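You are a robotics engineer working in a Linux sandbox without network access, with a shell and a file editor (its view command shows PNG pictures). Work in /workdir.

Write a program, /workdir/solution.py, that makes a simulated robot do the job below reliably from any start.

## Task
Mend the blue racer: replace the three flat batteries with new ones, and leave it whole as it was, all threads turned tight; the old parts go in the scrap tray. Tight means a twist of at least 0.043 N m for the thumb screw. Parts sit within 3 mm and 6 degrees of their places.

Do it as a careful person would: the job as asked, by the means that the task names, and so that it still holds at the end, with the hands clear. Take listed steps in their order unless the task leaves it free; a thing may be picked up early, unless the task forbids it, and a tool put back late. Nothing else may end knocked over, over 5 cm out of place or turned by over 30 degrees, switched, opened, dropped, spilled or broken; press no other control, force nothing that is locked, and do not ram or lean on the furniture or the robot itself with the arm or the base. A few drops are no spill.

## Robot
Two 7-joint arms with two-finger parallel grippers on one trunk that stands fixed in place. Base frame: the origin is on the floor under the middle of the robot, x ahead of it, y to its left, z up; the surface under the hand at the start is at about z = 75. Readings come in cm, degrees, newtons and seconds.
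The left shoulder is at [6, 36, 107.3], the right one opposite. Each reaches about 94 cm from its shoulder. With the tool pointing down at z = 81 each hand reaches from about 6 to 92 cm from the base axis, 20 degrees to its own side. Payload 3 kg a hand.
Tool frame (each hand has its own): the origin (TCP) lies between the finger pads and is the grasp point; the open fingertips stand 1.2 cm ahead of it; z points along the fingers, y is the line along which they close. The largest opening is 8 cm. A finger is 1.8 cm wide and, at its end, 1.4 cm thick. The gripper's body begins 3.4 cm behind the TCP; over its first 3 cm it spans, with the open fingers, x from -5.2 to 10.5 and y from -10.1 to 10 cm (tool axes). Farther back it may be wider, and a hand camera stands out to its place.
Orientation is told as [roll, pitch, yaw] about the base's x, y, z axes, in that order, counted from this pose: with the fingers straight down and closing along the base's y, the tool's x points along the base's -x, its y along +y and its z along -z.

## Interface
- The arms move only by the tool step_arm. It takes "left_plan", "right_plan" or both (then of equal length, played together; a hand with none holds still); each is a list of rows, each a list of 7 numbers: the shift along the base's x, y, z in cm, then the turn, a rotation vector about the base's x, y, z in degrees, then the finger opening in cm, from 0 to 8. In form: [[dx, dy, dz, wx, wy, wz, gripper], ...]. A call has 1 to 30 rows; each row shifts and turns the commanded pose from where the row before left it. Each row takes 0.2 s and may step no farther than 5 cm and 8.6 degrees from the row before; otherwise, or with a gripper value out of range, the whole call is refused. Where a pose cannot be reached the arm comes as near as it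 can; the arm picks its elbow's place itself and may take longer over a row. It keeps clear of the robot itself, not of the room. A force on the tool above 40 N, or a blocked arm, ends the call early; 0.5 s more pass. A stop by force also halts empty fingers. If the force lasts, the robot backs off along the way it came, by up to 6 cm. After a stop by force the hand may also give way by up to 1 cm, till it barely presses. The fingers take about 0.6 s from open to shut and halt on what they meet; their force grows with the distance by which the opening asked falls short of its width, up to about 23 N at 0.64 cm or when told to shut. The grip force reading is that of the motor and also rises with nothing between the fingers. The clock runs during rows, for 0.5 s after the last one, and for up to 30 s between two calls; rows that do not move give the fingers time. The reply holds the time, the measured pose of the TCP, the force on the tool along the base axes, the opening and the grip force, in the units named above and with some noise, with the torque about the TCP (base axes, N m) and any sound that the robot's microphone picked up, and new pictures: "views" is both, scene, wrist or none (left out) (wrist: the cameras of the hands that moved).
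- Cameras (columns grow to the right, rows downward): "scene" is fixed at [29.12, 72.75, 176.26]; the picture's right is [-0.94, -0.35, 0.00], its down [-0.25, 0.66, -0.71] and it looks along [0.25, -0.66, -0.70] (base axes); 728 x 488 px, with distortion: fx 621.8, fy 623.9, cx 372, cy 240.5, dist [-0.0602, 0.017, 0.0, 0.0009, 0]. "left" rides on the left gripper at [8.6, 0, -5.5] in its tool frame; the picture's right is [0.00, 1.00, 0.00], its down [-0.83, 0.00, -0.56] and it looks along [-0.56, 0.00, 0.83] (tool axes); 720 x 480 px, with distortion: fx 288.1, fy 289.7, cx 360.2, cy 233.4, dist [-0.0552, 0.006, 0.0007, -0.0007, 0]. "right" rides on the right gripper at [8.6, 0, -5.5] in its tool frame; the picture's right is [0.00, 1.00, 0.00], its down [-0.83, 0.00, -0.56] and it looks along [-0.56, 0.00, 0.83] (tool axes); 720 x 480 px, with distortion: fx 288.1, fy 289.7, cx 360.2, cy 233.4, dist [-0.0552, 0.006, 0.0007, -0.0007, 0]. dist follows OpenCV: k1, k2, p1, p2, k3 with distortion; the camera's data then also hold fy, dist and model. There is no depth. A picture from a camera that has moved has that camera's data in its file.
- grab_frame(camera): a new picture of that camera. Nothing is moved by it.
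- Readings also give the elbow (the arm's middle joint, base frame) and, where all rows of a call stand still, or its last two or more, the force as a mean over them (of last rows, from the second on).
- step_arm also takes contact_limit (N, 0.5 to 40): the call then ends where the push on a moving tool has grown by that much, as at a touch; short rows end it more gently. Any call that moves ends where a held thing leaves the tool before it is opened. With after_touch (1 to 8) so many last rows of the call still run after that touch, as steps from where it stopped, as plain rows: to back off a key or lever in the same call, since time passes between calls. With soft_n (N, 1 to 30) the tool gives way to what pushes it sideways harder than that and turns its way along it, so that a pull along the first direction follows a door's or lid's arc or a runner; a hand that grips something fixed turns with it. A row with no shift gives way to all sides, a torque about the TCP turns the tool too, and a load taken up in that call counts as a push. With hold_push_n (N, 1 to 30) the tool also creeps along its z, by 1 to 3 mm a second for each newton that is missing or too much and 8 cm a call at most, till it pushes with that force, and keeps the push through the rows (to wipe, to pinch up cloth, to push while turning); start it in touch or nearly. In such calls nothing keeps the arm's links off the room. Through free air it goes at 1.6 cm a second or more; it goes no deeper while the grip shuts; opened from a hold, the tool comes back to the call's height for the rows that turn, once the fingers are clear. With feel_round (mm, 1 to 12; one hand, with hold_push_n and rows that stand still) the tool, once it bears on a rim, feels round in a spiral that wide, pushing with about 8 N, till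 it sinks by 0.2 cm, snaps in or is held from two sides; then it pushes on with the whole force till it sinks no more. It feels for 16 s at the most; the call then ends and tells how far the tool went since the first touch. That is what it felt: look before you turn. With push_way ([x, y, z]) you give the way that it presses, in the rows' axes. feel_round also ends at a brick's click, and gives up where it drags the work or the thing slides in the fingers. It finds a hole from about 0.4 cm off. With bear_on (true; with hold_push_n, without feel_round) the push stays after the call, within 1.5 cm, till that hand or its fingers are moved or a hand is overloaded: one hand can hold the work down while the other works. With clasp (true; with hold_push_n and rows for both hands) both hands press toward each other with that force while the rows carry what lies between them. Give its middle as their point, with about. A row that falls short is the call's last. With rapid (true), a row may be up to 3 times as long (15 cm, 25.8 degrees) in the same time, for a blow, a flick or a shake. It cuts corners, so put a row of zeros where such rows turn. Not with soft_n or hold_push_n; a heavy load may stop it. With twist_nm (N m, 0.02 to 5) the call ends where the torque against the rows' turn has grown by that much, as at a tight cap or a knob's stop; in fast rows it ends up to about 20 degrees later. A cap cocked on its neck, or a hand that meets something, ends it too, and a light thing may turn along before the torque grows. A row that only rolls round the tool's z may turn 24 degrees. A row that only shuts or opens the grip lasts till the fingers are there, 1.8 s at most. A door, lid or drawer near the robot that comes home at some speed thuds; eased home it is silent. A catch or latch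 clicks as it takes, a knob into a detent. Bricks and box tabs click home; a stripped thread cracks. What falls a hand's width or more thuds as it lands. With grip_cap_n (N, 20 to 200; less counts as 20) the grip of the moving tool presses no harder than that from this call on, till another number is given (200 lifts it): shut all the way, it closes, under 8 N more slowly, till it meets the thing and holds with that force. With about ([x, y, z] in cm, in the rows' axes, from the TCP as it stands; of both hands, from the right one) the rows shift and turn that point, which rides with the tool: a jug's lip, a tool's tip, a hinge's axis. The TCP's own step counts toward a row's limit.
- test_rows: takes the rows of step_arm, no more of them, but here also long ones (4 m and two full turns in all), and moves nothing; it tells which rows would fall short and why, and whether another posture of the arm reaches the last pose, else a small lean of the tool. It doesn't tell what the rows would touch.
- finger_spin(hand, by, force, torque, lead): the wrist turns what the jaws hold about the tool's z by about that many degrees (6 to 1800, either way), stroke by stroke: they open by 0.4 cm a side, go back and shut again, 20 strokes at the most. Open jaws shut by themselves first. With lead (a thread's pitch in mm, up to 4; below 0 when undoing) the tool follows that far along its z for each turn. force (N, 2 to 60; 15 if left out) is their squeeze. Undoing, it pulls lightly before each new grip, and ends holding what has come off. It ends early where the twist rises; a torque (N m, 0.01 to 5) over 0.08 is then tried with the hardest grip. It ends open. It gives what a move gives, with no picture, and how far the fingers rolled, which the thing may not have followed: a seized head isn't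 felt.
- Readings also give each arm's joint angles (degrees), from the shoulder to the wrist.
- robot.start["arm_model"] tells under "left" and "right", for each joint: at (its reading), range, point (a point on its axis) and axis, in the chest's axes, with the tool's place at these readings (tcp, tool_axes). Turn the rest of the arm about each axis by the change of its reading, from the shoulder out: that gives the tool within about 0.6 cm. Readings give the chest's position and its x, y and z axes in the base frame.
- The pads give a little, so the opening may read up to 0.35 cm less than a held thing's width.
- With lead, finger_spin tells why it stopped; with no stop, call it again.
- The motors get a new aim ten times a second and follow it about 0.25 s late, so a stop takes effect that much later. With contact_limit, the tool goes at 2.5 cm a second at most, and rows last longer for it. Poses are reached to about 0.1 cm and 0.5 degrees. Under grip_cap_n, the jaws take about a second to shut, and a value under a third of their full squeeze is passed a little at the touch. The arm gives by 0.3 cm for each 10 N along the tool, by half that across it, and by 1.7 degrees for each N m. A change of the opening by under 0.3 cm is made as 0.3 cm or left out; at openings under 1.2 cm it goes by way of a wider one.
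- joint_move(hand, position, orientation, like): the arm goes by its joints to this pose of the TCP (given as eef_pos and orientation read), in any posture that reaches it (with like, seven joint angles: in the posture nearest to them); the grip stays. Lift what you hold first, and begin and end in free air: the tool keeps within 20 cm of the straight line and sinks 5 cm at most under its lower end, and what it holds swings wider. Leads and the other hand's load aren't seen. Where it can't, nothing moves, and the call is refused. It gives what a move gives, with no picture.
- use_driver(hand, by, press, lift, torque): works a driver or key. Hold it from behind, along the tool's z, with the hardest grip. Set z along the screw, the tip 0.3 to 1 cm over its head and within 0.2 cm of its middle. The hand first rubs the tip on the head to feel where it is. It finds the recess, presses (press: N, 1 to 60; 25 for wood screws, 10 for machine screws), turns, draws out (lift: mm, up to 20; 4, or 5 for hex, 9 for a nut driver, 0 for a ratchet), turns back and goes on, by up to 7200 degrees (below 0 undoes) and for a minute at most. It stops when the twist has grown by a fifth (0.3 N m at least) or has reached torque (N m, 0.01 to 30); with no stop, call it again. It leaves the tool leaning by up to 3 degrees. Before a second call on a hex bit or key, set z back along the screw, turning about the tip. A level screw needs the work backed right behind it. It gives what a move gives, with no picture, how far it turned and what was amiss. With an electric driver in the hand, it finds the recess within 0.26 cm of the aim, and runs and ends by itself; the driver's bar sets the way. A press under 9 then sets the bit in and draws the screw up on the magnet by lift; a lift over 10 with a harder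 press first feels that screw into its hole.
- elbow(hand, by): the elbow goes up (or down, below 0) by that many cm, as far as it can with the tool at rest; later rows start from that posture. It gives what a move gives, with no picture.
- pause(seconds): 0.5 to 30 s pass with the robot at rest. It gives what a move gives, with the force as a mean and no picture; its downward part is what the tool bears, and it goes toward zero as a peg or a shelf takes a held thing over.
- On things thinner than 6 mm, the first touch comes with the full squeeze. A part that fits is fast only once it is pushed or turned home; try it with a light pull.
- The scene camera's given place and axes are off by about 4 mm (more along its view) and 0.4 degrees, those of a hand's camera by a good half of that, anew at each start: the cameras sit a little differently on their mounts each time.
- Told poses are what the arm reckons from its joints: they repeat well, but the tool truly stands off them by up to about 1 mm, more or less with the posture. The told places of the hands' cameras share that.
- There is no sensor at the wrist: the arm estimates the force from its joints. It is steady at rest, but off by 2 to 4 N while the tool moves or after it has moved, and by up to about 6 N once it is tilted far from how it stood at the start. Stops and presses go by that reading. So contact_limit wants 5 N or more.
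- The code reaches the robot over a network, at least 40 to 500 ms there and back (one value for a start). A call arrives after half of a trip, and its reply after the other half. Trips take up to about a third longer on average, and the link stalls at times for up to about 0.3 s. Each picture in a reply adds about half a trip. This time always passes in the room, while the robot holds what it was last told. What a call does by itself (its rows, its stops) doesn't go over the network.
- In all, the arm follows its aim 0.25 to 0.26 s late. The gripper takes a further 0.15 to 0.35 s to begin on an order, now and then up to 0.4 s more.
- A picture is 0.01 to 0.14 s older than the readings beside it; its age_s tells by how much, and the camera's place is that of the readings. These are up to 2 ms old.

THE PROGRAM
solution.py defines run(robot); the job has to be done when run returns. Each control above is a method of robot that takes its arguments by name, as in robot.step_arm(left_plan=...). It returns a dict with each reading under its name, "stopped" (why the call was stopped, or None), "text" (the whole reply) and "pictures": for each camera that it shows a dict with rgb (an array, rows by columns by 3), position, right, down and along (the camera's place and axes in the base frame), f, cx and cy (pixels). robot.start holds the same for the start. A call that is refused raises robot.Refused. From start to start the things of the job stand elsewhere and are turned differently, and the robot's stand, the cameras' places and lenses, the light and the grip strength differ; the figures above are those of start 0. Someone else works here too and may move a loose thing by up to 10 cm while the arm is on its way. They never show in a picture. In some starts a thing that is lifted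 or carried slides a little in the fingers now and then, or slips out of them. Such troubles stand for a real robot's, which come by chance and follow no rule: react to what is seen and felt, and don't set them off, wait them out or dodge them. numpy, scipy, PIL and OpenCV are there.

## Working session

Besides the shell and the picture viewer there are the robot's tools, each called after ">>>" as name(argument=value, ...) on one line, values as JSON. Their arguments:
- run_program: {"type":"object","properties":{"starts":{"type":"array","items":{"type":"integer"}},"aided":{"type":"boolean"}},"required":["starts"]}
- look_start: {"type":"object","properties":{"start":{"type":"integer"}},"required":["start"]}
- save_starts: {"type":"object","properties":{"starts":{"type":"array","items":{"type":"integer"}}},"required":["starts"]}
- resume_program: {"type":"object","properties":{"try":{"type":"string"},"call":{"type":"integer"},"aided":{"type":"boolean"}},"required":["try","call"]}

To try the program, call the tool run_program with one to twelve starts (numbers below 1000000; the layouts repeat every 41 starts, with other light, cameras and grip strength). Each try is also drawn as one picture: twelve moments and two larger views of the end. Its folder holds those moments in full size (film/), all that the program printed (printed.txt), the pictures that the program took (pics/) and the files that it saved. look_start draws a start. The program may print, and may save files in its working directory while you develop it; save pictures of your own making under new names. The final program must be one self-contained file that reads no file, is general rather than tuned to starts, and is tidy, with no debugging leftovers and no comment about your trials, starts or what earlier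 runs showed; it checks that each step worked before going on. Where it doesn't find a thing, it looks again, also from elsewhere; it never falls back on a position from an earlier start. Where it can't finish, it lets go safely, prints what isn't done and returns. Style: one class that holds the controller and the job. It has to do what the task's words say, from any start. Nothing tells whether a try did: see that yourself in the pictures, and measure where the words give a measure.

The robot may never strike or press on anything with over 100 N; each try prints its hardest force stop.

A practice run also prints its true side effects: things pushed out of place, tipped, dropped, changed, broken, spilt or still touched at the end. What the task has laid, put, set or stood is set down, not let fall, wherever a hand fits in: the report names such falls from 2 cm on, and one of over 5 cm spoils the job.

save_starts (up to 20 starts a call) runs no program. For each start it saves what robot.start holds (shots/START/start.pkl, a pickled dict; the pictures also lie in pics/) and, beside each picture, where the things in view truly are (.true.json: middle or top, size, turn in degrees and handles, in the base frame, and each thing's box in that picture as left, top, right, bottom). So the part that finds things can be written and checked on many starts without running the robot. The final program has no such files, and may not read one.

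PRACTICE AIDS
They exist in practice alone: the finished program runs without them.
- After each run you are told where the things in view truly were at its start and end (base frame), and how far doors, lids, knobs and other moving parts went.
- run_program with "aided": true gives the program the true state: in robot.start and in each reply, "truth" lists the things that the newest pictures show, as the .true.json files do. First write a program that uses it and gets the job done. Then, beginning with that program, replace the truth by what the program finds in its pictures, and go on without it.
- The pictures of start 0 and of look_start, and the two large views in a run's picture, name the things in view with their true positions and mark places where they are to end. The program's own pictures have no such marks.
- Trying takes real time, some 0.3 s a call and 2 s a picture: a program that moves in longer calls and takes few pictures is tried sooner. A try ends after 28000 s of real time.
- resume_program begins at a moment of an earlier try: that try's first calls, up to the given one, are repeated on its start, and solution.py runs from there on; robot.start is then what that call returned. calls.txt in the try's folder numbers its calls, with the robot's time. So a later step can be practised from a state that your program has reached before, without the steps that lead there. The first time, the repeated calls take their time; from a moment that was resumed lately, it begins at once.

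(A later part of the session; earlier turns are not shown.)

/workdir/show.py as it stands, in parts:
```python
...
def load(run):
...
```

View /workdir/start0/pics/000_scene.png

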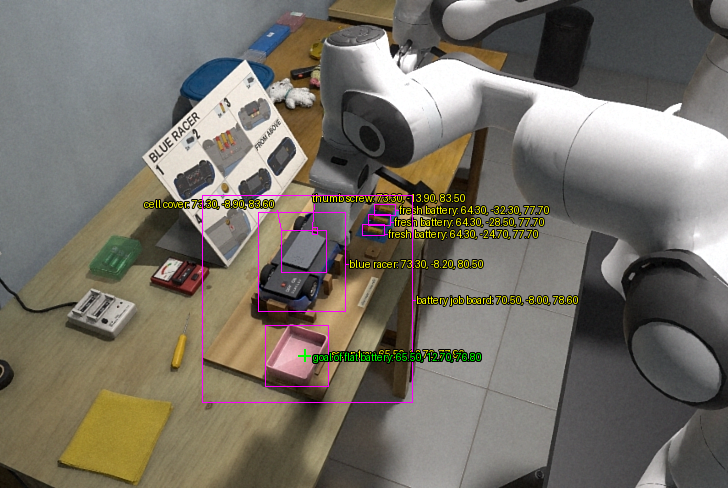

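```bash
cd /workdir && for s in 6 10 13 18 26 14; do echo == $s; cat runs/028_start$s/printed.txt | cut -c1-200 | head -14; done; cat j7.py; ls runs/028_start14 runs/029_start14
```

```text
== 6
c321 a new battery left the fingers
c342 Stopped: a new battery lies where no hand gets at it. Not done: fit new battery 3, put the cover back, put the thumb screw back, tighten the thumb screw.
t 727.3
== 10
c235 the hand does not get to its place
c274 the hand does not get to its place
c332 the hand does not get to its place
c365 the hand does not get to its place
c398 the hand does not get to its place
c431 the hand does not get to its place
c467 the hand does not get to its place
c499 the hand does not get to its place
c532 the hand does not get to its place
c543 Stopped: a step keeps going wrong. Not done: fit new battery 1, fit new battery 2, fit new battery 3, put the cover back, put the thumb screw back, tighten the thumb screw.
t 921.4
== 13
c55 the stand is not felt
c112 the stand is not felt
c169 the stand is not felt
c226 the stand is not felt
c283 the stand is not felt
c340 the stand is not felt
c397 the stand is not felt
c399 Stopped: a step keeps going wrong. Not done: find the racer, undo the thumb screw, put the screw in its stand, take the cover off, scrap flat battery 1, scrap flat battery 2, scrap flat battery 3
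t 805.6
== 18
c198 a flat battery left the fingers
c220 the fingers have missed a flat battery
c235 a flat battery is not where it was
c258 the fingers have missed a flat battery
c275 the fingers do not get round a flat battery
c283 a flat battery is not where it was
c298 a flat battery is not where it was
c300 Stopped: a step keeps going wrong. Not done: scrap flat battery 2, scrap flat battery 3, read the bay's marks, fit new battery 1, fit new battery 2, fit new battery 3, put the cover back, put the
t 697.5
== 26
c166 the fingers have missed a flat battery
c210 the fingers do not get round a flat battery
c221 the fingers do not get round a flat battery
c232 the fingers do not get round a flat battery
c240 the fingers do not get round a flat battery
c250 the fingers do not get round a flat battery
c260 the fingers do not get round a flat battery
c271 the fingers do not get round a flat battery
c273 Stopped: a step keeps going wrong. Not done: scrap flat battery 2, scrap flat battery 3, read the bay's marks, fit new battery 1, fit new battery 2, fit new battery 3, put the cover back, put the
t 589.0
== 14
c340 the cover left the fingers
c448 The racer is mended.
t 948.8
import re,sys,glob,numpy as np,final as F
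for d in sys.argv[1:]:
    last={};out=[]
    for l in open(d+'/log.txt'):
        m=re.match(r'c(\d+) \S+ ([lr]) \S+ (\[.*?\]) (\[.*?\]).* j7 (\S+)',l)
        if not m: continue
        h={'l':'left','r':'right'}[m[2]];p=eval(m[3]);o=eval(m[4]);j=float(m[5])
        T=F.pose(p);T[:3,:3]=F.Rotation.from_euler('xyz',o,degrees=True).as_matrix();s=F.wound(h,F.stance_of(T),j+45);e=j+45-F.wrist_roll(h,s)
        if abs(e-last.get(h,0))>9: out.append(f'c{m[1]}{m[2]} {np.round(s).astype(int).tolist()} j7 {j:.0f} e{e:+.0f}');last[h]=e
    print(d[5:],' | '.join(out[:14]))
runs/028_start14:
calls.txt
film
film.png
fits.pkl
log.txt
pics
printed.txt
solution.py

runs/029_start14:
calls.txt
film
film.png
printed.txt
solution.py
```

```bash
cd /workdir && grep -vE "^     fit" runs/028_start14/log.txt | cut -c1-150 | head -150
```

```text
STEP survey
c1 1.1 r park<use<find_car [64.17, -21.18, 109.71] [0.0, 0.0, 0.0] Fz -0.1 Mz 0.0 w 8.0 j7 14.8  
c2 3.8 r park<use<find_car [41.95, -46.97, 107.95] [0.0, 0.0, 0.0] Fz -1.5 Mz 0.1 w 8.0 j7 -11.3  
c3 6.3 l travel<look_round<find_car [53.95, 0.78, 103.09] [0.1, -0.2, 35.0] Fz -0.6 Mz -0.01 w 8.0 j7 74.8  
c4 PIC left
c5 9.6 l travel<look_round<find_car [54.43, 6.06, 103.14] [-0.2, -0.1, -45.1] Fz 0.2 Mz 0.15 w 8.0 j7 -11.2  
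c6 PIC left
c7 11.8 l calibrate<survey [54.42, 6.05, 103.14] [-0.2, -0.1, -45.0] Fz 0.3 Mz 0.16 w 3.04 j7 -11.0  
c8 15.0 l travel<look_round<calibrate [56.71, 3.81, 96.16] [0.0, 0.0, 40.0] Fz -0.4 Mz 0.16 w 3.04 j7 76.6  
c9 PIC left
c10 19.1 l travel<look_round<calibrate [57.59, 7.04, 96.23] [0.1, -0.1, -70.0] Fz 0.1 Mz 0.11 w 3.04 j7 -33.7  
c11 PIC left
c12 23.3 l travel<look_round<calibrate [60.51, 1.92, 90.18] [-0.2, 0.0, 179.9] Fz -0.4 Mz 0.12 w 3.04 j7 -128.7  
c13 PIC left
c14 27.1 l travel<look_round<calibrate [60.5, 1.91, 90.17] [-0.2, -0.2, -89.7] Fz 0.8 Mz 0.07 w 3.04 j7 -46.3  
c15 PIC left
c16 30.6 l travel<look_round<calibrate [60.43, 1.9, 90.19] [0.0, 0.2, 0.1] Fz -0.6 Mz 0.08 w 3.04 j7 36.7  
c17 PIC left
c18 33.3 l travel<calibrate<survey [52.17, -3.54, 88.7] [-0.2, -0.2, 54.7] Fz 1.0 Mz 0.2 w 3.04 j7 97.2  
c19 36.6 l descend<calibrate<survey [52.17, -3.52, 83.16] [-0.1, -0.2, 54.6] Fz 0.2 Mz 0.05 w 3.04 j7 98.4  
c20 PIC left
c21 40.1 l descend<calibrate<survey [52.27, -3.54, 83.22] [0.1, -0.1, -29.7] Fz -0.8 Mz 0.14 w 3.04 j7 22.7  
c22 PIC left
c23 43.9 l descend<calibrate<survey [52.21, -3.56, 83.2] [0.0, 0.2, -119.9] Fz -0.2 Mz 0.06 w 3.04 j7 -57.3  
c24 PIC left
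c25 47.1 l descend<calibrate<survey [52.18, -3.51, 83.18] [0.3, 0.0, 159.6] Fz -0.3 Mz 0.09 w 3.04 j7 -130.9  
c26 PIC left
c27 55.3 l calibrate<survey [51.97, -3.54, 82.86] [0.0, 0.0, 0.2] Fz 0.0 Mz 0.1 w 0.0 j7 49.1  
c28 57.5 l descend<calibrate<survey [52.02, -3.57, 79.77] [0.0, 0.0, 0.1] Fz 0.9 Mz 0.03 w 0.0 j7 49.8  
c29 60.7 l touch<calibrate<survey [51.99, -3.55, 78.83] [0.0, 0.0, 0.1] Fz 0.9 Mz 0.12 w 0.0 j7 50.0 stopped in row 12 (left hand): the force on the t
c30 61.9 l calibrate<survey [52.03, -3.53, 82.83] [0.0, 0.0, 0.1] Fz -0.3 Mz 0.05 w 0.0 j7 48.9  
   CAL left [0.02, 0.08, -0.3, -0.13, -0.35, -0.03] [63.26, 6.98, 83.13, 90.01, 0.0]
c31 64.5 l park<use<survey [52.02, -3.53, 97.06] [0.0, 0.0, 0.1] Fz 0.3 Mz -0.04 w 0.0 j7 44.9  
c32 68.3 l park<use<survey [41.96, 47.0, 107.97] [0.0, 0.0, 0.1] Fz -0.8 Mz -0.02 w 0.0 j7 -10.1  
c33 69.8 r calibrate<survey [42.01, -46.94, 107.97] [0.0, 0.0, 0.0] Fz 0.7 Mz 0.09 w 2.95 j7 -11.3  
c34 74.6 r travel<look_round<calibrate [56.73, 6.29, 96.15] [0.0, -0.2, -40.0] Fz -1.2 Mz -0.03 w 2.95 j7 86.7  
c35 PIC right
c36 78.8 r travel<look_round<calibrate [57.52, 3.11, 96.16] [0.0, 0.1, 70.1] Fz -0.6 Mz -0.07 w 2.95 j7 -19.9  
c37 PIC right
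c38 82.9 r travel<look_round<calibrate [60.31, 2.04, 90.15] [0.0, -0.1, 179.9] Fz 0.3 Mz 0.01 w 2.95 j7 -121.6  
c39 PIC right
c40 86.4 r travel<look_round<calibrate [60.33, 2.08, 90.08] [0.2, -0.1, 89.9] Fz -1.8 Mz -0.07 w 2.95 j7 -38.8  
c41 PIC right
c42 89.9 r travel<look_round<calibrate [60.29, 2.12, 90.13] [0.0, 0.1, 0.1] Fz -1.1 Mz -0.06 w 2.95 j7 43.4  
c43 PIC right
c44 92.6 r travel<calibrate<survey [52.04, -3.37, 88.66] [0.1, 0.1, -55.1] Fz -1.8 Mz -0.01 w 2.95 j7 94.4  
c45 95.8 r descend<calibrate<survey [52.06, -3.46, 83.1] [0.1, 0.1, -55.0] Fz 0.3 Mz 0.03 w 2.95 j7 96.6  
c46 PIC right
c47 99.3 r descend<calibrate<survey [52.0, -3.43, 83.16] [-0.1, -0.1, 30.0] Fz -2.7 Mz -0.06 w 2.95 j7 20.5  
c48 PIC right
c49 103.0 r descend<calibrate<survey [52.05, -3.46, 83.09] [0.1, -0.2, 119.9] Fz -1.3 Mz 0.01 w 2.95 j7 -59.5  
c50 PIC right
c51 106.4 r descend<calibrate<survey [52.07, -3.35, 83.16] [0.1, 0.3, -160.1] Fz -0.7 Mz -0.03 w 2.95 j7 -131.2  
c52 PIC right
c53 114.4 r calibrate<survey [51.95, -3.54, 82.73] [0.3, 0.0, 0.2] Fz -0.8 Mz -0.07 w 0.0 j7 47.4  
c54 116.4 r descend<calibrate<survey [51.95, -3.52, 79.76] [0.3, 0.0, 0.2] Fz -0.3 Mz 0.09 w 0.0 j7 48.9  
c55 119.4 r touch<calibrate<survey [51.93, -3.54, 78.83] [0.3, 0.0, 0.2] Fz 1.3 Mz 0.12 w 0.0 j7 49.3 stopped in row 12 (right hand): the force on the
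c56 120.7 r calibrate<survey [51.89, -3.51, 82.85] [0.1, 0.1, 0.2] Fz -1.5 Mz -0.18 w 0.0 j7 47.1  
   CAL right [-0.14, -0.03, -0.41, 0.05, -0.19, -0.02] [63.21, 6.97, 83.13, 89.85, 0.0]
   RECOGNISE the scrap tray True [55.43, 27.55, 78.13, -0.75, -0.73] err ([-0.07, -0.15, 0.23], -90.0, 0) t 0.5
STEP unscrew
c57 123.7 r park<use<unscrew [51.87, -3.54, 96.99] [0.1, 0.1, 0.2] Fz -1.7 Mz -0.12 w 0.0 j7 39.2  
c58 127.1 r park<use<unscrew [42.03, -47.04, 108.01] [0.1, 0.2, 0.2] Fz -0.5 Mz -0.11 w 0.0 j7 -14.7  
c59 133.2 l travel<centre_on_head<unscrew [63.28, 1.13, 88.6] [-0.2, -0.2, -166.4] Fz 0.8 Mz 0.05 w 3.0 j7 -133.2  
c60 134.7 l descend<centre_on_head<unscrew [63.21, 1.03, 87.39] [-0.1, -0.2, -166.3] Fz 0.9 Mz 0.19 w 3.0 j7 -132.9  
c61 PIC left
c62 140.6 l descend<centre_on_head<unscrew [63.33, 1.05, 87.31] [-0.1, -0.1, 13.9] Fz -0.6 Mz 0.15 w 3.0 j7 31.8  
c63 PIC left
c64 141.9 l feel_head<unscrew [63.22, 1.13, 87.21] [-0.1, -0.1, 13.8] Fz 0.3 Mz 0.18 w 3.0 j7 31.6  
c65 144.4 l feel_head<unscrew [63.41, 1.07, 86.66] [-0.1, -0.1, 13.8] Fz 0.2 Mz 0.16 w 0.0 j7 31.5  
c66 147.8 l touch<feel_head<unscrew [63.38, 1.09, 85.72] [-0.1, -0.1, 13.8] Fz -0.4 Mz 0.09 w 0.0 j7 31.3 stopped in row 14 (left hand): the force on 
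c67 148.9 l feel_head<unscrew [63.35, 1.07, 86.88] [-0.1, -0.1, 13.7] Fz -0.3 Mz 0.14 w 0.0 j7 31.7  
   HEAD 1.39
c68 153.0 l unscrew [63.34, 1.18, 86.18] [0.1, 0.1, -76.6] Fz 1.1 Mz 0.06 w 2.59 j7 -50.3  
c69 154.3 l descend<unscrew [63.35, 1.05, 85.57] [0.1, 0.0, -76.5] Fz 0.2 Mz 0.11 w 2.59 j7 -50.2  
c70 155.4 l settle<unscrew [63.28, 1.11, 85.59] [0.1, 0.0, -76.5] Fz 0.5 Mz 0.13 w 2.59 j7 -50.3  
c71 156.5 l settle<unscrew [63.28, 1.11, 85.48] [0.1, 0.0, -76.5] Fz 0.1 Mz 0.1 w 2.59 j7 -50.3  
c72 157.5 l settle<unscrew [63.35, 1.03, 85.49] [0.1, 0.1, -76.5] Fz 0.4 Mz 0.08 w 2.59 j7 -50.2  
c73 158.6 l settle<unscrew [63.36, 1.18, 85.5] [0.1, 0.0, -76.5] Fz 0.0 Mz 0.1 w 2.59 j7 -50.3  
c74 160.6 l strokes<unscrew [63.36, 1.13, 85.52] [-0.1, -0.1, 139.7] Fz -0.2 Mz 0.02 w 2.59 j7 -180.5  
c75 164.9 l strokes<unscrew [63.32, 1.17, 85.58] [-0.2, -0.1, 67.5] Fz 0.0 Mz 0.08 w 1.48 j7 80.4  
c76 168.8 l strokes<unscrew [63.37, 1.2, 85.47] [0.2, 0.0, 139.6] Fz -0.3 Mz 0.05 w 2.58 j7 -180.7  
c77 172.8 l strokes<unscrew [63.37, 1.16, 85.54] [0.0, 0.2, 67.8] Fz -0.1 Mz 0.06 w 1.48 j7 80.2  
c78 176.9 l strokes<unscrew [63.33, 1.17, 85.52] [-0.2, 0.0, 139.7] Fz 0.4 Mz 0.03 w 2.59 j7 -180.0  
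c79 180.9 l strokes<unscrew [63.35, 1.16, 85.58] [0.0, 0.2, 67.9] Fz 3.0 Mz 0.09 w 1.48 j7 80.3  
c80 184.8 l strokes<unscrew [63.36, 1.16, 85.49] [0.2, -0.1, 139.4] Fz -0.3 Mz 0.1 w 2.58 j7 -181.1  
c81 188.8 l strokes<unscrew [63.39, 1.16, 85.55] [-0.1, 0.1, 67.6] Fz 1.8 Mz 0.07 w 1.48 j7 79.9  
c82 192.7 l strokes<unscrew [63.37, 1.18, 85.51] [0.1, -0.1, 139.4] Fz -0.9 Mz 0.11 w 2.58 j7 -181.2  
c83 196.8 l strokes<unscrew [63.37, 1.14, 85.58] [-0.1, 0.1, 67.9] Fz 2.6 Mz 0.09 w 1.48 j7 80.4  
c84 200.8 l strokes<unscrew [63.32, 1.1, 85.49] [-0.2, -0.1, 139.5] Fz -0.9 Mz 0.08 w 2.58 j7 -180.7  
c85 204.9 l strokes<unscrew [63.36, 1.11, 85.56] [-0.1, 0.3, 67.3] Fz 2.0 Mz 0.12 w 1.48 j7 80.1  
c86 208.5 l strokes<unscrew [63.34, 1.12, 85.47] [-0.1, -0.1, 139.6] Fz -0.2 Mz 0.04 w 2.58 j7 -180.6  
c87 213.4 l strokes<unscrew [63.36, 1.13, 85.55] [0.2, 0.1, 67.9] Fz -1.2 Mz 0.13 w 1.5 j7 80.2  
c88 217.4 l strokes<unscrew [63.34, 1.18, 85.51] [-0.1, 0.0, 139.6] Fz 0.0 Mz 0.09 w 2.59 j7 -180.2  
c89 221.5 l strokes<unscrew [63.34, 1.13, 85.57] [-0.2, 0.2, 67.5] Fz 0.2 Mz 0.1 w 1.48 j7 79.8  
c90 222.7 l unscrew [63.34, 1.13, 85.56] [-0.2, 0.2, 67.4] Fz -0.3 Mz 0.11 w 2.58 j7 79.8  
c91 223.8 l unscrew [63.38, 1.18, 87.0] [0.1, 0.0, 67.5] Fz -0.3 Mz 0.05 w 2.58 j7 80.5  
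c92 224.8 l feel_head<unscrew [63.28, 1.07, 87.21] [0.1, 0.0, 67.4] Fz -0.3 Mz 0.07 w 2.58 j7 80.7  
c93 227.1 l feel_head<unscrew [63.28, 1.07, 86.72] [0.1, 0.0, 67.5] Fz 0.1 Mz 0.12 w 0.0 j7 80.5  
c94 229.4 l touch<feel_head<unscrew [63.3, 1.05, 86.13] [0.1, 0.0, 67.5] Fz 1.2 Mz 0.09 w 0.0 j7 80.4 stopped in row 8 (left hand): the force on the t
c95 230.4 l feel_head<unscrew [63.31, 1.07, 87.36] [0.1, 0.0, 67.4] Fz 0.0 Mz -0.03 w 0.0 j7 80.8  
   HEAD 1.8
c96 235.9 l unscrew [63.35, 1.14, 86.63] [-0.2, 0.0, -76.1] Fz -0.3 Mz 0.06 w 2.59 j7 -50.3  
c97 237.4 l descend<unscrew [63.33, 1.11, 85.53] [-0.2, 0.0, -76.0] Fz 0.0 Mz 0.1 w 2.59 j7 -50.3  
c98 239.7 l strokes<unscrew [63.31, 1.08, 85.53] [-0.2, 0.0, 139.2] Fz -1.0 Mz 0.06 w 2.59 j7 -180.4  
c99 243.8 l strokes<unscrew [63.31, 1.08, 85.55] [0.2, 0.1, 67.5] Fz -0.6 Mz 0.1 w 1.5 j7 79.9  
c100 245.3 l unscrew [63.31, 1.08, 85.55] [0.2, 0.1, 67.5] Fz -0.7 Mz 0.1 w 2.59 j7 79.9  
c101 246.3 l unscrew [63.29, 1.1, 87.5] [0.2, 0.1, 67.5] Fz -0.7 Mz 0.12 w 2.59 j7 80.5  
STEP stand_screw
   PLAN the thumb screw left [63.32, 1.1, 85.56, -0.0, 0.0] cost 0.0
c102 247.4 l travel<reach_for<take [63.28, 1.11, 88.68] [0.2, 0.1, 67.5] Fz -0.1 Mz 0.04 w 2.59 j7 81.0  
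c103 250.3 l travel<reach_for<take [63.32, 1.07, 88.68] [0.1, -0.1, 0.0] Fz 0.1 Mz 0.09 w 2.9 j7 19.5  
c104 PIC left
   SEE the thumb screw True [63.34, 1.1, 84.51, 90.01, 0.0] err ([0.04, -0.0, 0.03], -52.0, 0)
c105 251.9 l descend<reach_for<take [63.38, 1.11, 87.77] [0.1, -0.1, 0.1] Fz 0.1 Mz 0.12 w 2.9 j7 19.3  
c106 PIC left
   SEE the thumb screw True [63.37, 1.1, 84.51, 90.01, 0.0] err ([0.07, -0.0, 0.03], -52.0, 0)
c107 253.3 l settle<reach_for<take [63.38, 1.08, 87.06] [0.1, -0.1, 0.1] Fz 0.4 Mz 0.17 w 2.9 j7 19.2  
c108 255.8 l reach_for<take<stand_screw [63.36, 1.07, 85.61] [0.1, -0.1, 0.1] Fz -0.2 Mz 0.21 w 2.9 j7 18.9  
c109 256.9 l settle<reach_for<take [63.37, 1.08, 85.53] [0.1, -0.1, 0.1] Fz -0.4 Mz 0.23 w 2.9 j7 18.9  
c110 259.3 l close_on<take<stand_screw [63.37, 1.08, 85.54] [0.1, -0.1, 0.1] Fz -0.3 Mz 0.22 w 1.48 j7 18.9  
c111 261.2 l take<stand_screw [63.36, 1.07, 87.33] [0.1, -0.1, 0.1] Fz -1.5 Mz 0.05 w 1.48 j7 19.4  
c112 PIC left
   GRASP the thumb screw [-0.12, 0.0, -1.04, 0.0, 0.03] err ([-0.06, -0.03, 0.02], -52.0, 0)
c113 262.5 l travel<insert<stand_screw [63.35, 1.1, 88.66] [0.1, -0.1, 0.1] Fz -0.5 Mz -0.03 w 1.48 j7 19.8  
c114 264.6 l travel<insert<stand_screw [52.19, -3.4, 88.59] [0.2, 0.0, 44.7] Fz 0.0 Mz 0.03 w 1.48 j7 70.0  
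c115 PIC left
   GRASP the thumb screw [-0.13, -0.0, -1.04, 0.0, 0.05] err ([-0.01, -0.09, -0.02], -7.0, 0)
   CAR True [63.26, 6.98, 83.13, 90.01, 0.0]
c116 268.8 l descend<insert<stand_screw [52.08, -3.43, 81.58] [0.1, -0.1, 44.7] Fz -1.1 Mz 0.03 w 1.48 j7 66.2  
c117 PIC left
   GRASP the thumb screw [-0.1, -0.0, -1.03, 0.0, -0.03] err ([0.01, 0.0, -0.03], -7.0, 0)
   CAR True [63.24, 6.98, 83.13, 90.01, 0.0]
c118 270.2 l settle<lower<insert [52.07, -3.39, 80.59] [0.2, -0.1, 44.7] Fz -0.1 Mz 0.09 w 1.48 j7 65.7  
c119 271.3 l settle<lower<insert [52.05, -3.55, 80.66] [0.1, -0.1, 44.7] Fz -1.1 Mz 0.03 w 1.48 j7 65.9  
c120 272.4 l settle<lower<insert [52.01, -3.47, 80.65] [0.1, -0.1, 44.7] Fz -1.0 Mz 0.08 w 1.48 j7 65.8  
c121 273.4 l settle<lower<insert [52.08, -3.43, 80.67] [0.1, -0.1, 44.7] Fz -1.3 Mz 0.05 w 1.48 j7 65.7  
c122 277.3 l touch<lower<insert [52.07, -3.47, 79.35] [0.2, -0.1, 44.7] Fz -0.5 Mz 0.25 w 1.48 j7 65.3 stopped in row 16 (left hand): the force on the
   LOWER the thumb screw 0.01
c123 279.0 l release<stand_screw [52.07, -3.48, 79.35] [0.1, -0.1, 44.7] Fz -0.6 Mz 0.26 w 2.88 j7 65.3  
c124 280.5 l release<stand_screw [52.05, -3.44, 82.33] [0.1, -0.1, 44.7] Fz -0.2 Mz -0.02 w 2.88 j7 66.8  
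c125 PIC left
   SEE the thumb screw True [52.02, -3.51, 78.3, 90.01, 0.0] err ([-0.08, -0.01, 0.03], -7.0, 0)
STEP remove_cover
   PLAN the cover right [63.26, 6.98, 84.58, 90.01, 0.0] cost 1.1
c126 283.2 l park<use<reach_for [52.05, -3.45, 97.03] [0.2, -0.1, 44.7] Fz -0.7 Mz -0.04 w 2.88 j7 75.1  
c127 286.9 l park<use<reach_for [41.98, 46.99, 107.97] [-0.1, 0.1, 0.3] Fz 0.5 Mz 0.04 w 2.88 j7 18.1  
c128 292.7 r travel<reach_for<take [63.17, 6.95, 88.62] [0.0, 0.3, 90.2] Fz -0.7 Mz 0.02 w 7.21 j7 -45.3  
c129 PIC right
c130 294.6 r descend<reach_for<take [63.22, 6.93, 86.89] [0.0, 0.2, 90.1] Fz 0.1 Mz 0.07 w 7.21 j7 -45.1  
```

```bash
cd /workdir && python3 j7.py runs/028_start10 runs/028_start6 runs/028_start14 runs/028_start18 runs/028_start26 runs/027_start3; grep -E "PLAN|PRINT|STEP|LOWER" runs/028_start10/log.txt | head -40 | cut -c1-150; cat runs/029_start14/printed.txt | cut -c1-220; cat runs/029_start14/solution.py
```

```text
028_start10 c12l [60, 7, 90, -180, 0] j7 -135 e+17 | c16l [60, 7, 90, 0, 0] j7 31 e+3 | c23l [52, 2, 83, -120, 0] j7 -63 e+21 | c27l [52, 1, 83, 0, 0] j7 43 e+6 | c36r [58, 8, 96, 70, 0] j7 -17 e+13 | c38r [60, 7, 90, 180, 0] j7 -119 e+22 | c42r [60, 7, 90, 0, 0] j7 47 e+8 | c49r [52, 1, 83, 120, 0] j7 -56 e+25 | c53r [52, 2, 83, 0, 0] j7 51 e+12 | c62l [63, 6, 87, 18, 0] j7 30 e-16 | c70l [63, 6, 85, -216, 0] j7 -183 e+6 | c71l [63, 6, 86, 72, 0] j7 78 e-21 | c72l [63, 6, 85, -217, 0] j7 -183 e+6 | c73l [63, 6, 86, 71, 0] j7 77 e-22
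028_start6 c12r [60, -9, 90, 180, 0] j7 -134 e+19 | c16r [60, -9, 90, 0, 0] j7 32 e+5 | c23r [52, -14, 83, 120, 0] j7 -73 e+22 | c25r [52, -14, 83, 200, 0] j7 -143 e+31 | c27r [52, -14, 83, 0, 0] j7 34 e+8 | c36l [58, -3, 96, -70, 0] j7 -22 e+11 | c38l [60, -8, 90, -180, 0] j7 -120 e+20 | c42l [60, -8, 90, 0, 0] j7 46 e+6 | c49l [52, -14, 83, -120, 0] j7 -52 e+20 | c53l [52, -13, 83, 0, 0] j7 56 e+9 | c62r [63, -9, 87, -20, 0] j7 34 e-11 | c75r [63, -9, 85, 214, 0] j7 -178 e+11 | c76r [63, -9, 85, -74, 0] j7 83 e-16 | c77r [63, -9, 86, 214, 0] j7 -178 e+11
028_start14 c12l [61, 2, 90, -180, 0] j7 -129 e+19 | c16l [60, 2, 90, 0, 0] j7 37 e+5 | c23l [52, -4, 83, -120, 0] j7 -57 e+22 | c27l [52, -4, 83, 0, 0] j7 49 e+8 | c36r [58, 3, 96, 70, 0] j7 -20 e+13 | c38r [60, 2, 90, 180, 0] j7 -122 e+23 | c42r [60, 2, 90, 0, 0] j7 43 e+8 | c49r [52, -3, 83, 120, 0] j7 -60 e+25 | c53r [52, -4, 83, 0, 0] j7 47 e+12 | c58r [42, -47, 108, 0, 0] j7 -15 e+3 | c62l [63, 1, 87, 14, 0] j7 32 e-13 | c74l [63, 1, 86, -220, 0] j7 -180 e+9 | c75l [63, 1, 86, 67, 0] j7 80 e-18 | c76l [63, 1, 85, -220, 0] j7 -181 e+8
028_start18 c10l [63, 7, 96, -70, 0] j7 -33 e+10 | c12l [65, 2, 90, -180, 0] j7 -130 e+20 | c16l [65, 2, 90, 0, 0] j7 35 e+6 | c23l [57, -4, 83, -120, 0] j7 -61 e+22 | c27l [57, -4, 83, 0, 0] j7 47 e+9 | c36r [63, 3, 96, 70, 0] j7 -22 e+13 | c49r [57, -4, 83, 120, 0] j7 -62 e+25 | c53r [57, -4, 83, 0, 0] j7 45 e+12 | c58r [42, -47, 108, 0, 0] j7 -16 e+1 | c62l [68, 1, 87, 15, 0] j7 34 e-10 | c74l [68, 1, 86, -218, 0] j7 -179 e+10 | c75l [68, 1, 86, 70, 0] j7 83 e-15 | c76l [68, 1, 86, -218, 0] j7 -179 e+10 | c77l [68, 1, 86, 70, 0] j7 83 e-16
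028_start26 c10l [73, 7, 96, -70, 0] j7 -36 e+11 | c25l [67, -3, 83, -200, 0] j7 -144 e+23 | c27l [67, -4, 83, 0, 0] j7 42 e+9 | c38r [75, 2, 90, 180, 0] j7 -140 e+11 | c49r [67, -3, 83, 120, 0] j7 -72 e+20 | c53r [67, -4, 83, 0, 0] j7 37 e+9 | c62l [78, 1, 87, 19, 0] j7 44 e-1 | c139r [75, -14, 94, 90, -25] j7 -90 e-18 | c140r [78, -2, 86, 90, -25] j7 -52 e+12 | c148r [42, -47, 108, 0, 0] j7 20 e+38 | c151l [81, 28, 89, 90, 8] j7 83 e-13 | c159l [78, 5, 89, -90, 0] j7 -62 e+4 | c197l [68, 28, 80, -1, -1] j7 1 e-6 | c213l [77, 7, 89, -90, 0] j7 -63 e+5
027_start3 c12r [70, -8, 90, 180, 0] j7 -139 e+18 | c16r [70, -8, 90, 0, 0] j7 26 e+3 | c23r [62, -14, 83, 120, 0] j7 -79 e+20 | c27r [62, -14, 83, 0, 0] j7 28 e+6 | c36l [68, -3, 96, -70, 0] j7 -27 e+10 | c51l [62, -13, 83, -200, 0] j7 -138 e+21 | c53l [62, -14, 83, 0, 0] j7 49 e+7 | c62r [73, -9, 87, -23, 0] j7 35 e-10 | c75r [73, -9, 86, 211, 0] j7 -179 e+10 | c76r [73, -9, 85, -78, 0] j7 84 e-15 | c77r [73, -9, 86, 211, 0] j7 -179 e+10 | c78r [73, -9, 85, -77, 0] j7 85 e-14 | c79r [73, -9, 86, 211, 0] j7 -180 e+10 | c80r [73, -9, 86, -77, 0] j7 85 e-15
STEP survey
STEP unscrew
STEP stand_screw
   PLAN the thumb screw left [63.32, 6.09, 85.53, 60.0, 0.0] cost 12.3
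   LOWER the thumb screw -0.02
STEP remove_cover
   PLAN the cover right [63.25, 11.95, 84.59, 89.98, 0.0] cost 1.2
   LOWER the cover -0.0
STEP <lambda>
   PLAN a flat battery left [63.25, 9.45, 84.71, -90.02, 0.0] cost 1.0
   LOWER a flat battery -0.04
   PLAN a flat battery left [66.28, 32.54, 77.96, -59.59, 0.0] cost 4.2
   LOWER a flat battery 0.18
STEP <lambda>
   PLAN a flat battery left [63.25, 11.95, 84.71, 89.98, 0.0] cost 46.7
PRINT the hand does not get to its place
   PLAN a flat battery left [63.35, 12.04, 84.71, -90.33, 0.0] cost 46.7
   LOWER a flat battery 0.45
STEP <lambda>
   PLAN a flat battery left [63.25, 14.45, 84.71, 89.98, 0.0] cost 60.8
PRINT the hand does not get to its place
   PLAN a flat battery left [63.24, 14.55, 84.71, -90.48, 0.0] cost 60.8
   LOWER a flat battery 0.64
STEP read_bay
STEP <lambda>
   PLAN a new battery left [54.32, -4.75, 79.41, -90.02, 0.0] cost 0.0
PRINT the hand does not get to its place
   LOWER a new battery -0.01
   PLAN a new battery left [66.4, 32.49, 78.8, -90.44, 0.0] cost 0.0
PRINT the hand does not get to its place
   LOWER a new battery -0.05
   PLAN a new battery left [66.41, 32.59, 78.76, -150.49, 0.0] cost 0.0
PRINT the hand does not get to its place
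   LOWER a new battery -0.05
   PLAN a new battery left [66.42, 32.58, 78.76, -149.87, 0.0] cost 0.0
PRINT the hand does not get to its place
   LOWER a new battery -0.07
   PLAN a new battery left [66.42, 32.54, 78.74, -89.86, 0.0] cost 0.0
PRINT the hand does not get to its place
   LOWER a new battery -0.02
now [51.97, -3.45, 80.84] [0.0, -0.1, -0.1] [164.2, -59.9, -117.9, 109.4, -66.2, 56.7, 78.7] [36.21, 36.99, 119.8] None []
up [51.98, -3.45, 80.86] [0.0, -0.1, -0.1] [164.2, -59.9, -117.9, 109.4, -66.2, 56.7, 78.7] [36.21, 36.99, 119.8] None ['left hand out of reach, approached as far as the arm can: row 1']
up [51.98, -3.45, 80.86] [0.0, -0.1, -0.1] [164.2, -59.9, -117.9, 109.4, -66.2, 56.7, 78.7] [36.21, 36.99, 119.8] None ['left hand out of reach, approached as far as the arm can: row 1']
turn [52.03, -3.37, 80.87] [-0.1, -0.2, 40.2] [163.8, -60.3, -117.5, 109.4, -66.7, 57.1, 119.0] [36.2, 37.21, 119.7] None ['left hand out of reach, approached as far as the arm can: row 2 (row 2: joint 1, 7 at its end (1
up [52.01, -3.39, 80.87] [-0.1, -0.1, 39.8] [163.8, -60.3, -117.4, 109.4, -66.8, 57.2, 118.6] [36.2, 37.21, 119.6] None ['left hand out of reach, approached as far as the arm can: row 1']
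turn [52.05, -3.34, 80.89] [0.0, 0.2, 84.4] [156.5, -78.3, -104.1, 108.5, -83.0, 72.9, -193.1] [37.89, 41.1, 111.7] None []
turn [52.01, -3.4, 80.88] [0.2, 0.1, -49.6] [160.6, -67.1, -111.9, 108.7, -73.4, 63.5, 31.2] [37.09, 38.89, 116.79] None []
{'left': "{'at': [6.49, -17.64, 9.0, 138.09, 3.16, 59.37, 13.4], 'range': [[-164.0, 164.0], [-99.0, 99.0], [-164.0, 164.0], [6.0, 174.0], [-164.0, 164.0], [-33.0, 179.0], [-209.0, 119.0]], 'point': [[6.0, 36.0, 0.0], [6.
def run(robot):
    def p(t,r): print(t,r['left_eef_pos'],r['left_orientation'],r['left_joint angles'],r['left_elbow'],r.get('stopped'),[x[:120] for x in r.get('text','').split('\n') if not x.startswith(('time','left_','right_','chest','left joints','right joints'))])
    p('now',robot.start)
    p('up',robot.elbow(hand='left',by=25))
    p('up',robot.elbow(hand='left',by=25))
    p('turn',robot.step_arm(left_plan=[[0,0,0,0,0,22.5,3]]*4))
    p('up',robot.elbow(hand='left',by=25))
    p('turn',robot.step_arm(left_plan=[[0,0,0,0,0,-22.5,3]]*14))
    p('turn',robot.step_arm(left_plan=[[0,0,0,0,0,22.5,3]]*10))
    print({k:[j['range'] for j in v['joints']] if 'joints' in v else str(v)[:600] for k,v in robot.start.get('arm_model',{}).items()})
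```

```bash
cd /workdir && python3 - <<'E'
import pickle,json,glob,numpy as np
s=pickle.load(open('shots/0/start.pkl','rb'))
print(json.dumps(s['arm_model'])[:2200])
rows=[]
for k in range(41):
    t=json.load(open(glob.glob(f'shots/{k}/**/*scene.true.json',recursive=True)[0]))
    t=t if isinstance(t,list) else t.get('things',t)
    d={x['name']:x for x in t}
    if k==0: print(list(d), d['scrap tray'])
    try:
        c=np.array(d['cell cover']['centre'])+[0,.95,0];tr=d['scrap tray'];rows.append((k,np.round(c[:2],1).tolist(),np.round([tr['centre'][1]-c[1],c[0]-tr['centre'][0]],1).tolist(),tr['yaw']))
    except KeyError as e: rows.append((k,str(e)))
print(rows)
E
```

```text
{"left": {"at": [22.03, -1.33, 6.71, 109.43, 0.16, 71.88, 28.69], "range": [[-164.0, 164.0], [-99.0, 99.0], [-164.0, 164.0], [6.0, 174.0], [-164.0, 164.0], [-33.0, 179.0], [-209.0, 119.0]], "point": [[6.0, 36.0, 0.0], [6.0, 36.0, 0.0], [5.32, 36.28, 31.59], [12.55, 32.31, 31.78], [46.81, 13.54, 27.69], [46.81, 13.54, 27.69], [54.53, 9.31, 16.99]], "axis": [[0.0, 0.0, -1.0], [0.3751, 0.927, 0.0], [0.0216, -0.0087, -0.9997], [0.4808, 0.8768, 0.0027], [-0.8338, 0.4563, 0.3107], [0.48, 0.8772, 0.0001], [-0.0002, 0.0001, 1.0]], "slides": [false, false, false, false, false, false, false], "tcp": [54.53, 9.31, 6.99], "tool_axes": [[-1.0, 0.0, -0.0002], [0.0, 1.0, -0.0001], [0.0002, -0.0001, -1.0]]}, "right": {"at": [3.63, -5.48, 2.41, 117.51, 0.25, 67.98, 5.96], "range": [[-164.0, 164.0], [-99.0, 99.0], [-164.0, 164.0], [6.0, 174.0], [-164.0, 164.0], [-33.0, 179.0], [-209.0, 119.0]], "point": [[6.0, -36.0, 0.0], [6.0, -36.0, 0.0], [2.99, -36.19, 31.46], [11.15, -35.33, 32.24], [49.63, -31.29, 25.49], [49.63, -31.29, 25.49], [58.38, -30.38, 14.79]], "axis": [[0.0, 0.0, 1.0], [-0.0634, 0.998, 0.0], [-0.0954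, -0.0061, 0.9954], [-0.1051, 0.9945, -0.004], [0.922, 0.0959, -0.375], [-0.1035, 0.9946, 0.0], [-0.0001, 0.0, -1.0]], "slides": [false, false, false, false, false, false, false], "tcp": [58.38, -30.38, 4.79], "tool_axes": [[-1.0, 0.0005, 0.0001], [0.0005, 1.0, 0.0], [-0.0001, 0.0, -1.0]]}}
['fresh battery', 'cell cover', 'thumb screw', 'rally scrap', 'scrap tray', 'blue racer', 'battery job board'] {'name': 'scrap tray', 'centre': [65.5, 12.7, 77.9], 'size': [10.5, 8.5, 3.0], 'yaw': -90.0, 'tilt': 0, 'foot_top_z': [76.4, 79.4], 'box': [265, 325, 328, 386]}
[(0, [73.3, -8.0], [20.6, 7.8], -90.0), (1, [78.3, 2.0], [20.6, 7.8], -90.0), (2, [68.3, -8.0], [20.6, 7.8], -90.0), (3, [73.3, -3.0], [20.6, 7.8], -90.0), (4, [68.3, 12.0], [20.7, 7.8], -90.0), (5, [68.3, -3.0], [20.6, 7.8], -90.0), (6, [63.3, -3.0], [20.6, 7.8], -90.0), (7, [63.3, 2.0], [20.6, 7.8], -90.0), (8, [73.3, 7.0], [20.6, 7.8], -90.0), (9, [78.3, -3.0], [20.6, 7.8], -90.0), (10, [63.3, 12.0], [-3.4, 13.2], -168.0), (11, [78.3, 12.0], [20.7, 7.8], -90.0), (12, [63.3, 7.0], [20.6, 7.8], -90.0), (13, [78.3, -8.0], [20.6, 7.8], -90.0), (14, [63.3, 7.0], [20.6, 7.8], -90.0), (15, [78.3, 12.0], [20.7, 7.8], -90.0), (16, [63.3, 2.0], [20.6, 7.8], -90.0), (17, [68.3, -3.0], [20.6, 7.8], -90.0), (18, [68.3, 7.0], [20.6, 7.8], -90.0), (19, [68.3, 7.0], [20.6, 7.8], -90.0), (20, [73.3, 7.0], [20.6, 7.8], -90.0), (21, [78.3, -3.0], [20.6, 7.8], -90.0), (22, [78.3, -3.0], [20.6, 7.8], -90.0), (23, [63.3, 12.0], [20.7, 7.8], -90.0), (24, [68.3, 2.0], [20.6, 7.8], -90.0), (25, [68.3, -3.0], [20.6, 7.8], -90.0), (26, [78.3, 7.0], [20.6, 7.8], -90.0), (27, [73.3, -8.0], [20.6, 7.8], -90.0), (28, [73.3, 2.0], [20.6, 7.8], -90.0), (29, [73.3, 7.0], [20.6, 7.8], -90.0), (30, [78.3, 2.0], [20.6, 7.8], -90.0), (31, [68.3, 7.0],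 [20.6, 7.8], -90.0), (32, [68.3, -3.0], [20.6, 7.8], -90.0), (33, [63.3, 7.0], [20.6, 7.8], -90.0), (34, [73.3, -3.0], [20.6, 7.8], -90.0), (35, [78.3, 2.0], [20.6, 7.8], -90.0), (36, [78.3, -3.0], [20.6, 7.8], -90.0), (37, [73.3, 7.0], [20.6, 7.8], -90.0), (38, [73.3, 12.0], [20.7, 7.8], -90.0), (39, [73.3, 7.0], [20.6, 7.8], -90.0), (40, [78.3, -8.0], [20.6, 7.8], -90.0)]
```

```bash
cd /workdir && ls shots/10 shots/10/* | head -20; ls pics | head; python3 - <<'E'
import cv2,glob,numpy as np
fs=[glob.glob(f'shots/10/**/*{c}.png',recursive=True)[0] for c in ('scene','left')]
ims=[cv2.imread(f) for f in fs];cv2.imwrite('v/a.png',np.hstack([ims[0][:480],ims[1]]))
E
```

```text
shots/10/start.pkl

shots/10:
pics
start.pkl

shots/10/pics:
000_left.json
000_left.png
000_left.true.json
000_right.json
000_right.png
000_right.true.json
000_scene.json
000_scene.png
000_scene.true.json
```

View /workdir/v/a.png

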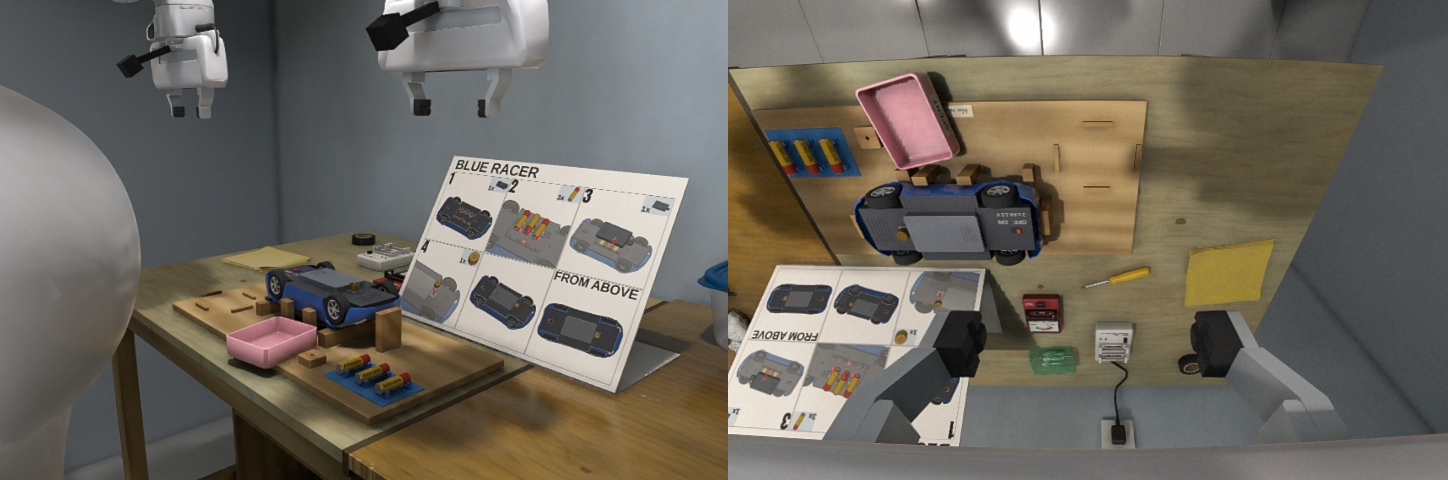

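```bash
cd /workdir && for x in "6 321" "18 198" "14 340"; do set -- $x; echo == $1; grep -vE "^     fit" runs/028_start$1/log.txt | grep -B8 -A1 -E "^c$2 " | cut -c1-250; done; echo; grep -vE "^     fit" runs/028_start26/log.txt | grep -A24 "STEP remove_cover" | cut -c1-200
```

```text
== 6
c314 659.9 r settle<reach_for<take [54.31, -27.31, 80.87] [-0.4, 0.0, 90.3] Fz 1.6 Mz 0.17 w 6.2 j7 -77.3  
c315 661.2 r settle<reach_for<take [54.31, -27.31, 80.88] [-0.4, 0.0, 90.3] Fz 1.7 Mz 0.16 w 6.2 j7 -77.3  
c316 663.9 r reach_for<take<fill [54.31, -27.3, 79.42] [-0.4, 0.0, 90.3] Fz 3.0 Mz 0.17 w 6.2 j7 -76.9  
c317 666.0 r close_on<take<fill [54.29, -27.38, 79.41] [-0.4, 0.0, 90.3] Fz 2.0 Mz 0.05 w 4.8 j7 -77.0  
c318 668.1 r take<fill [54.29, -27.4, 81.27] [-0.4, 0.0, 90.3] Fz -1.3 Mz -0.24 w 4.8 j7 -77.3  
c319 PIC right
   GRASP a new battery [0.05, -0.0, -1.66, 179.93, -0.0] err ([0.0, -0.05, 0.01], -90.0, 0)
c320 670.5 r travel<insert<fill [54.27, -27.43, 88.69] [-0.4, 0.0, 90.3] Fz -0.7 Mz -0.16 w 4.8 j7 -78.9  
c321 672.5 r travel<insert<fill [59.0, -13.4, 88.59] [-0.1, 0.2, 90.3] Fz 1.4 Mz 0.07 w 0.64 j7 -63.3 stopped in row 6 (right hand): the held thing left the tool; ['heard: thud']
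PRINT a new battery left the fingers
== 18
c191 440.2 l reach_for<take<scrap [68.26, 6.86, 84.8] [-0.3, -0.1, -89.9] Fz 0.2 Mz 0.05 w 6.2 j7 -35.7  
c192 441.4 l settle<reach_for<take [68.19, 6.93, 84.7] [-0.3, -0.1, -89.9] Fz -0.2 Mz 0.03 w 6.2 j7 -35.6  
c193 442.6 l settle<reach_for<take [68.23, 6.88, 84.73] [-0.3, -0.1, -89.9] Fz -0.3 Mz 0.07 w 6.2 j7 -35.6  
c194 445.1 l close_on<take<scrap [68.27, 6.88, 84.74] [-0.3, -0.1, -89.9] Fz -0.4 Mz 0.05 w 4.8 j7 -35.6  
c195 447.1 l take<scrap [68.21, 6.81, 86.56] [-0.3, -0.1, -89.9] Fz -1.4 Mz -0.13 w 4.8 j7 -35.9  
c196 PIC left
   GRASP a flat battery [-0.0, -0.0, -1.67, -180.0, 0.0] err ([0.0, -0.09, 0.09], 90.0, 0)
c197 449.0 l travel<scrap [68.23, 6.82, 88.66] [-0.3, -0.1, -89.9] Fz -0.2 Mz -0.05 w 4.8 j7 -36.3  
c198 452.4 l travel<scrap [61.72, 24.45, 88.68] [-0.4, -0.1, -166.0] Fz 0.1 Mz 0.17 w 2.42 j7 -114.8 stopped in row 12 (left hand): the held thing left the tool; 
PRINT a flat battery left the fingers
== 14
c333 631.8 r settle<reach_for<take [66.1, -13.79, 77.76] [-0.1, -0.1, 90.1] Fz -0.2 Mz -0.05 w 7.2 j7 -60.9  
c334 632.9 r settle<reach_for<take [66.13, -13.62, 77.78] [-0.1, -0.1, 90.1] Fz -0.7 Mz -0.08 w 7.2 j7 -60.8  
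c335 634.0 r settle<reach_for<take [66.17, -13.71, 77.78] [-0.1, -0.1, 90.1] Fz 0.2 Mz -0.07 w 7.2 j7 -60.9  
c336 635.0 r settle<reach_for<take [66.08, -13.73, 77.77] [-0.1, -0.1, 90.1] Fz -0.8 Mz -0.14 w 7.2 j7 -60.8  
c337 637.5 r close_on<take<refit_cover [66.08, -13.73, 77.76] [-0.1, -0.1, 90.1] Fz -0.7 Mz -0.14 w 5.85 j7 -60.8  
c338 639.4 r take<refit_cover [66.07, -13.71, 79.55] [0.0, -0.1, 90.1] Fz 0.7 Mz -0.07 w 5.85 j7 -61.1  
c339 PIC right
   GRASP the cover [0.05, 0.0, -0.92, -0.0, -0.47] err ([0.01, 0.01, -0.08], -90.0, 0)
c340 641.1 r travel<insert<refit_cover [66.03, -13.68, 87.99] [-0.3, -0.2, 90.1] Fz -0.1 Mz -0.05 w 4.84 j7 -62.7 stopped in row 5 (right hand): the held thing left the tool; 
PRINT the cover left the fingers

STEP remove_cover
   PLAN the cover left [78.3, 6.87, 84.59, -89.94, 8.0] cost 2.1
c125 305.4 l travel<reach_for<take [66.94, -3.53, 88.73] [0.1, 0.0, -0.2] Fz 0.4 Mz 0.0 w 2.9 j7 30.3  
c126 309.6 l travel<reach_for<take [78.31, 6.87, 88.79] [-0.1, 7.9, -89.6] Fz 0.5 Mz 0.16 w 7.21 j7 -62.0  
c127 PIC left
c128 311.8 l descend<reach_for<take [78.17, 6.85, 86.87] [-0.1, 7.9, -89.6] Fz 1.9 Mz 0.09 w 7.21 j7 -61.6  
c129 PIC left
c130 313.6 l settle<reach_for<take [78.29, 6.88, 86.16] [-0.1, 7.9, -89.5] Fz 1.8 Mz 0.11 w 7.21 j7 -61.6  
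c131 314.8 l settle<reach_for<take [78.29, 6.87, 86.05] [-0.1, 7.9, -89.5] Fz 2.2 Mz 0.14 w 7.21 j7 -61.6  
c132 316.0 l settle<reach_for<take [78.29, 6.87, 86.06] [-0.1, 7.9, -89.5] Fz 1.9 Mz 0.13 w 7.21 j7 -61.6  
c133 317.2 l settle<reach_for<take [78.19, 6.82, 86.14] [-0.1, 7.9, -89.5] Fz 1.0 Mz 0.14 w 7.21 j7 -61.5  
c134 319.8 l reach_for<take<remove_cover [78.2, 6.85, 84.59] [-0.1, 7.9, -89.5] Fz 2.4 Mz 0.19 w 7.21 j7 -61.4  
c135 321.0 l settle<reach_for<take [78.3, 6.92, 84.61] [-0.1, 7.9, -89.5] Fz 0.9 Mz 0.17 w 7.21 j7 -61.5  
c136 322.2 l settle<reach_for<take [78.19, 6.85, 84.59] [-0.1, 7.9, -89.5] Fz 0.6 Mz 0.22 w 7.21 j7 -61.4  
c137 323.4 l settle<reach_for<take [78.2, 6.86, 84.6] [-0.1, 7.9, -89.5] Fz 0.3 Mz 0.22 w 7.21 j7 -61.4  
c138 324.6 l settle<reach_for<take [78.25, 6.84, 84.54] [-0.1, 7.9, -89.5] Fz -0.2 Mz 0.11 w 7.21 j7 -61.4  
c139 329.6 r unlatch<take<remove_cover [75.21, -13.79, 94.5] [0.1, -24.9, 90.0] Fz 2.3 Mz -0.08 w 3.0 j7 -90.2  
c140 334.0 r unlatch<take<remove_cover [78.22, -1.86, 85.86] [0.0, -24.9, 90.0] Fz 0.8 Mz -0.1 w 3.0 j7 -52.4  
c141 336.2 r touch<unlatch<take [78.27, -1.82, 85.58] [0.0, -25.0, 90.0] Fz 0.7 Mz -0.06 w 3.0 j7 -52.7 stopped in row 7 (right hand): the force on the tool changed 
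c142 338.6 r unlatch<take<remove_cover [78.32, -1.85, 85.37] [-0.3, -26.1, 90.3] Fz 15.2 Mz 0.09 w 3.0 j7 -53.4  
c143 340.9 l close_on<unlatch<take [78.25, 6.98, 84.45] [0.0, 9.4, -88.9] Fz 0.2 Mz 0.44 w 5.88 j7 -60.5  
c144 344.4 l unlatch<take<remove_cover [78.17, 7.05, 84.5] [-0.2, 9.8, -88.9] Fz -16.3 Mz 0.44 w 5.87 j7 -60.4  
c145 345.9 r unlatch<take<remove_cover [78.25, -4.82, 88.53] [-0.2, -25.0, 89.9] Fz 0.8 Mz -0.31 w 3.0 j7 -52.5  
c146 347.7 r unlatch<take<remove_cover [75.27, -13.8, 94.51] [-0.1, -25.0, 89.9] Fz 1.2 Mz -0.23 w 3.0 j7 -52.2  
c147 349.1 r park<unlatch<take [75.29, -13.76, 96.89] [-0.1, -25.0, 89.9] Fz 2.3 Mz -0.28 w 3.0 j7 -51.7  
```

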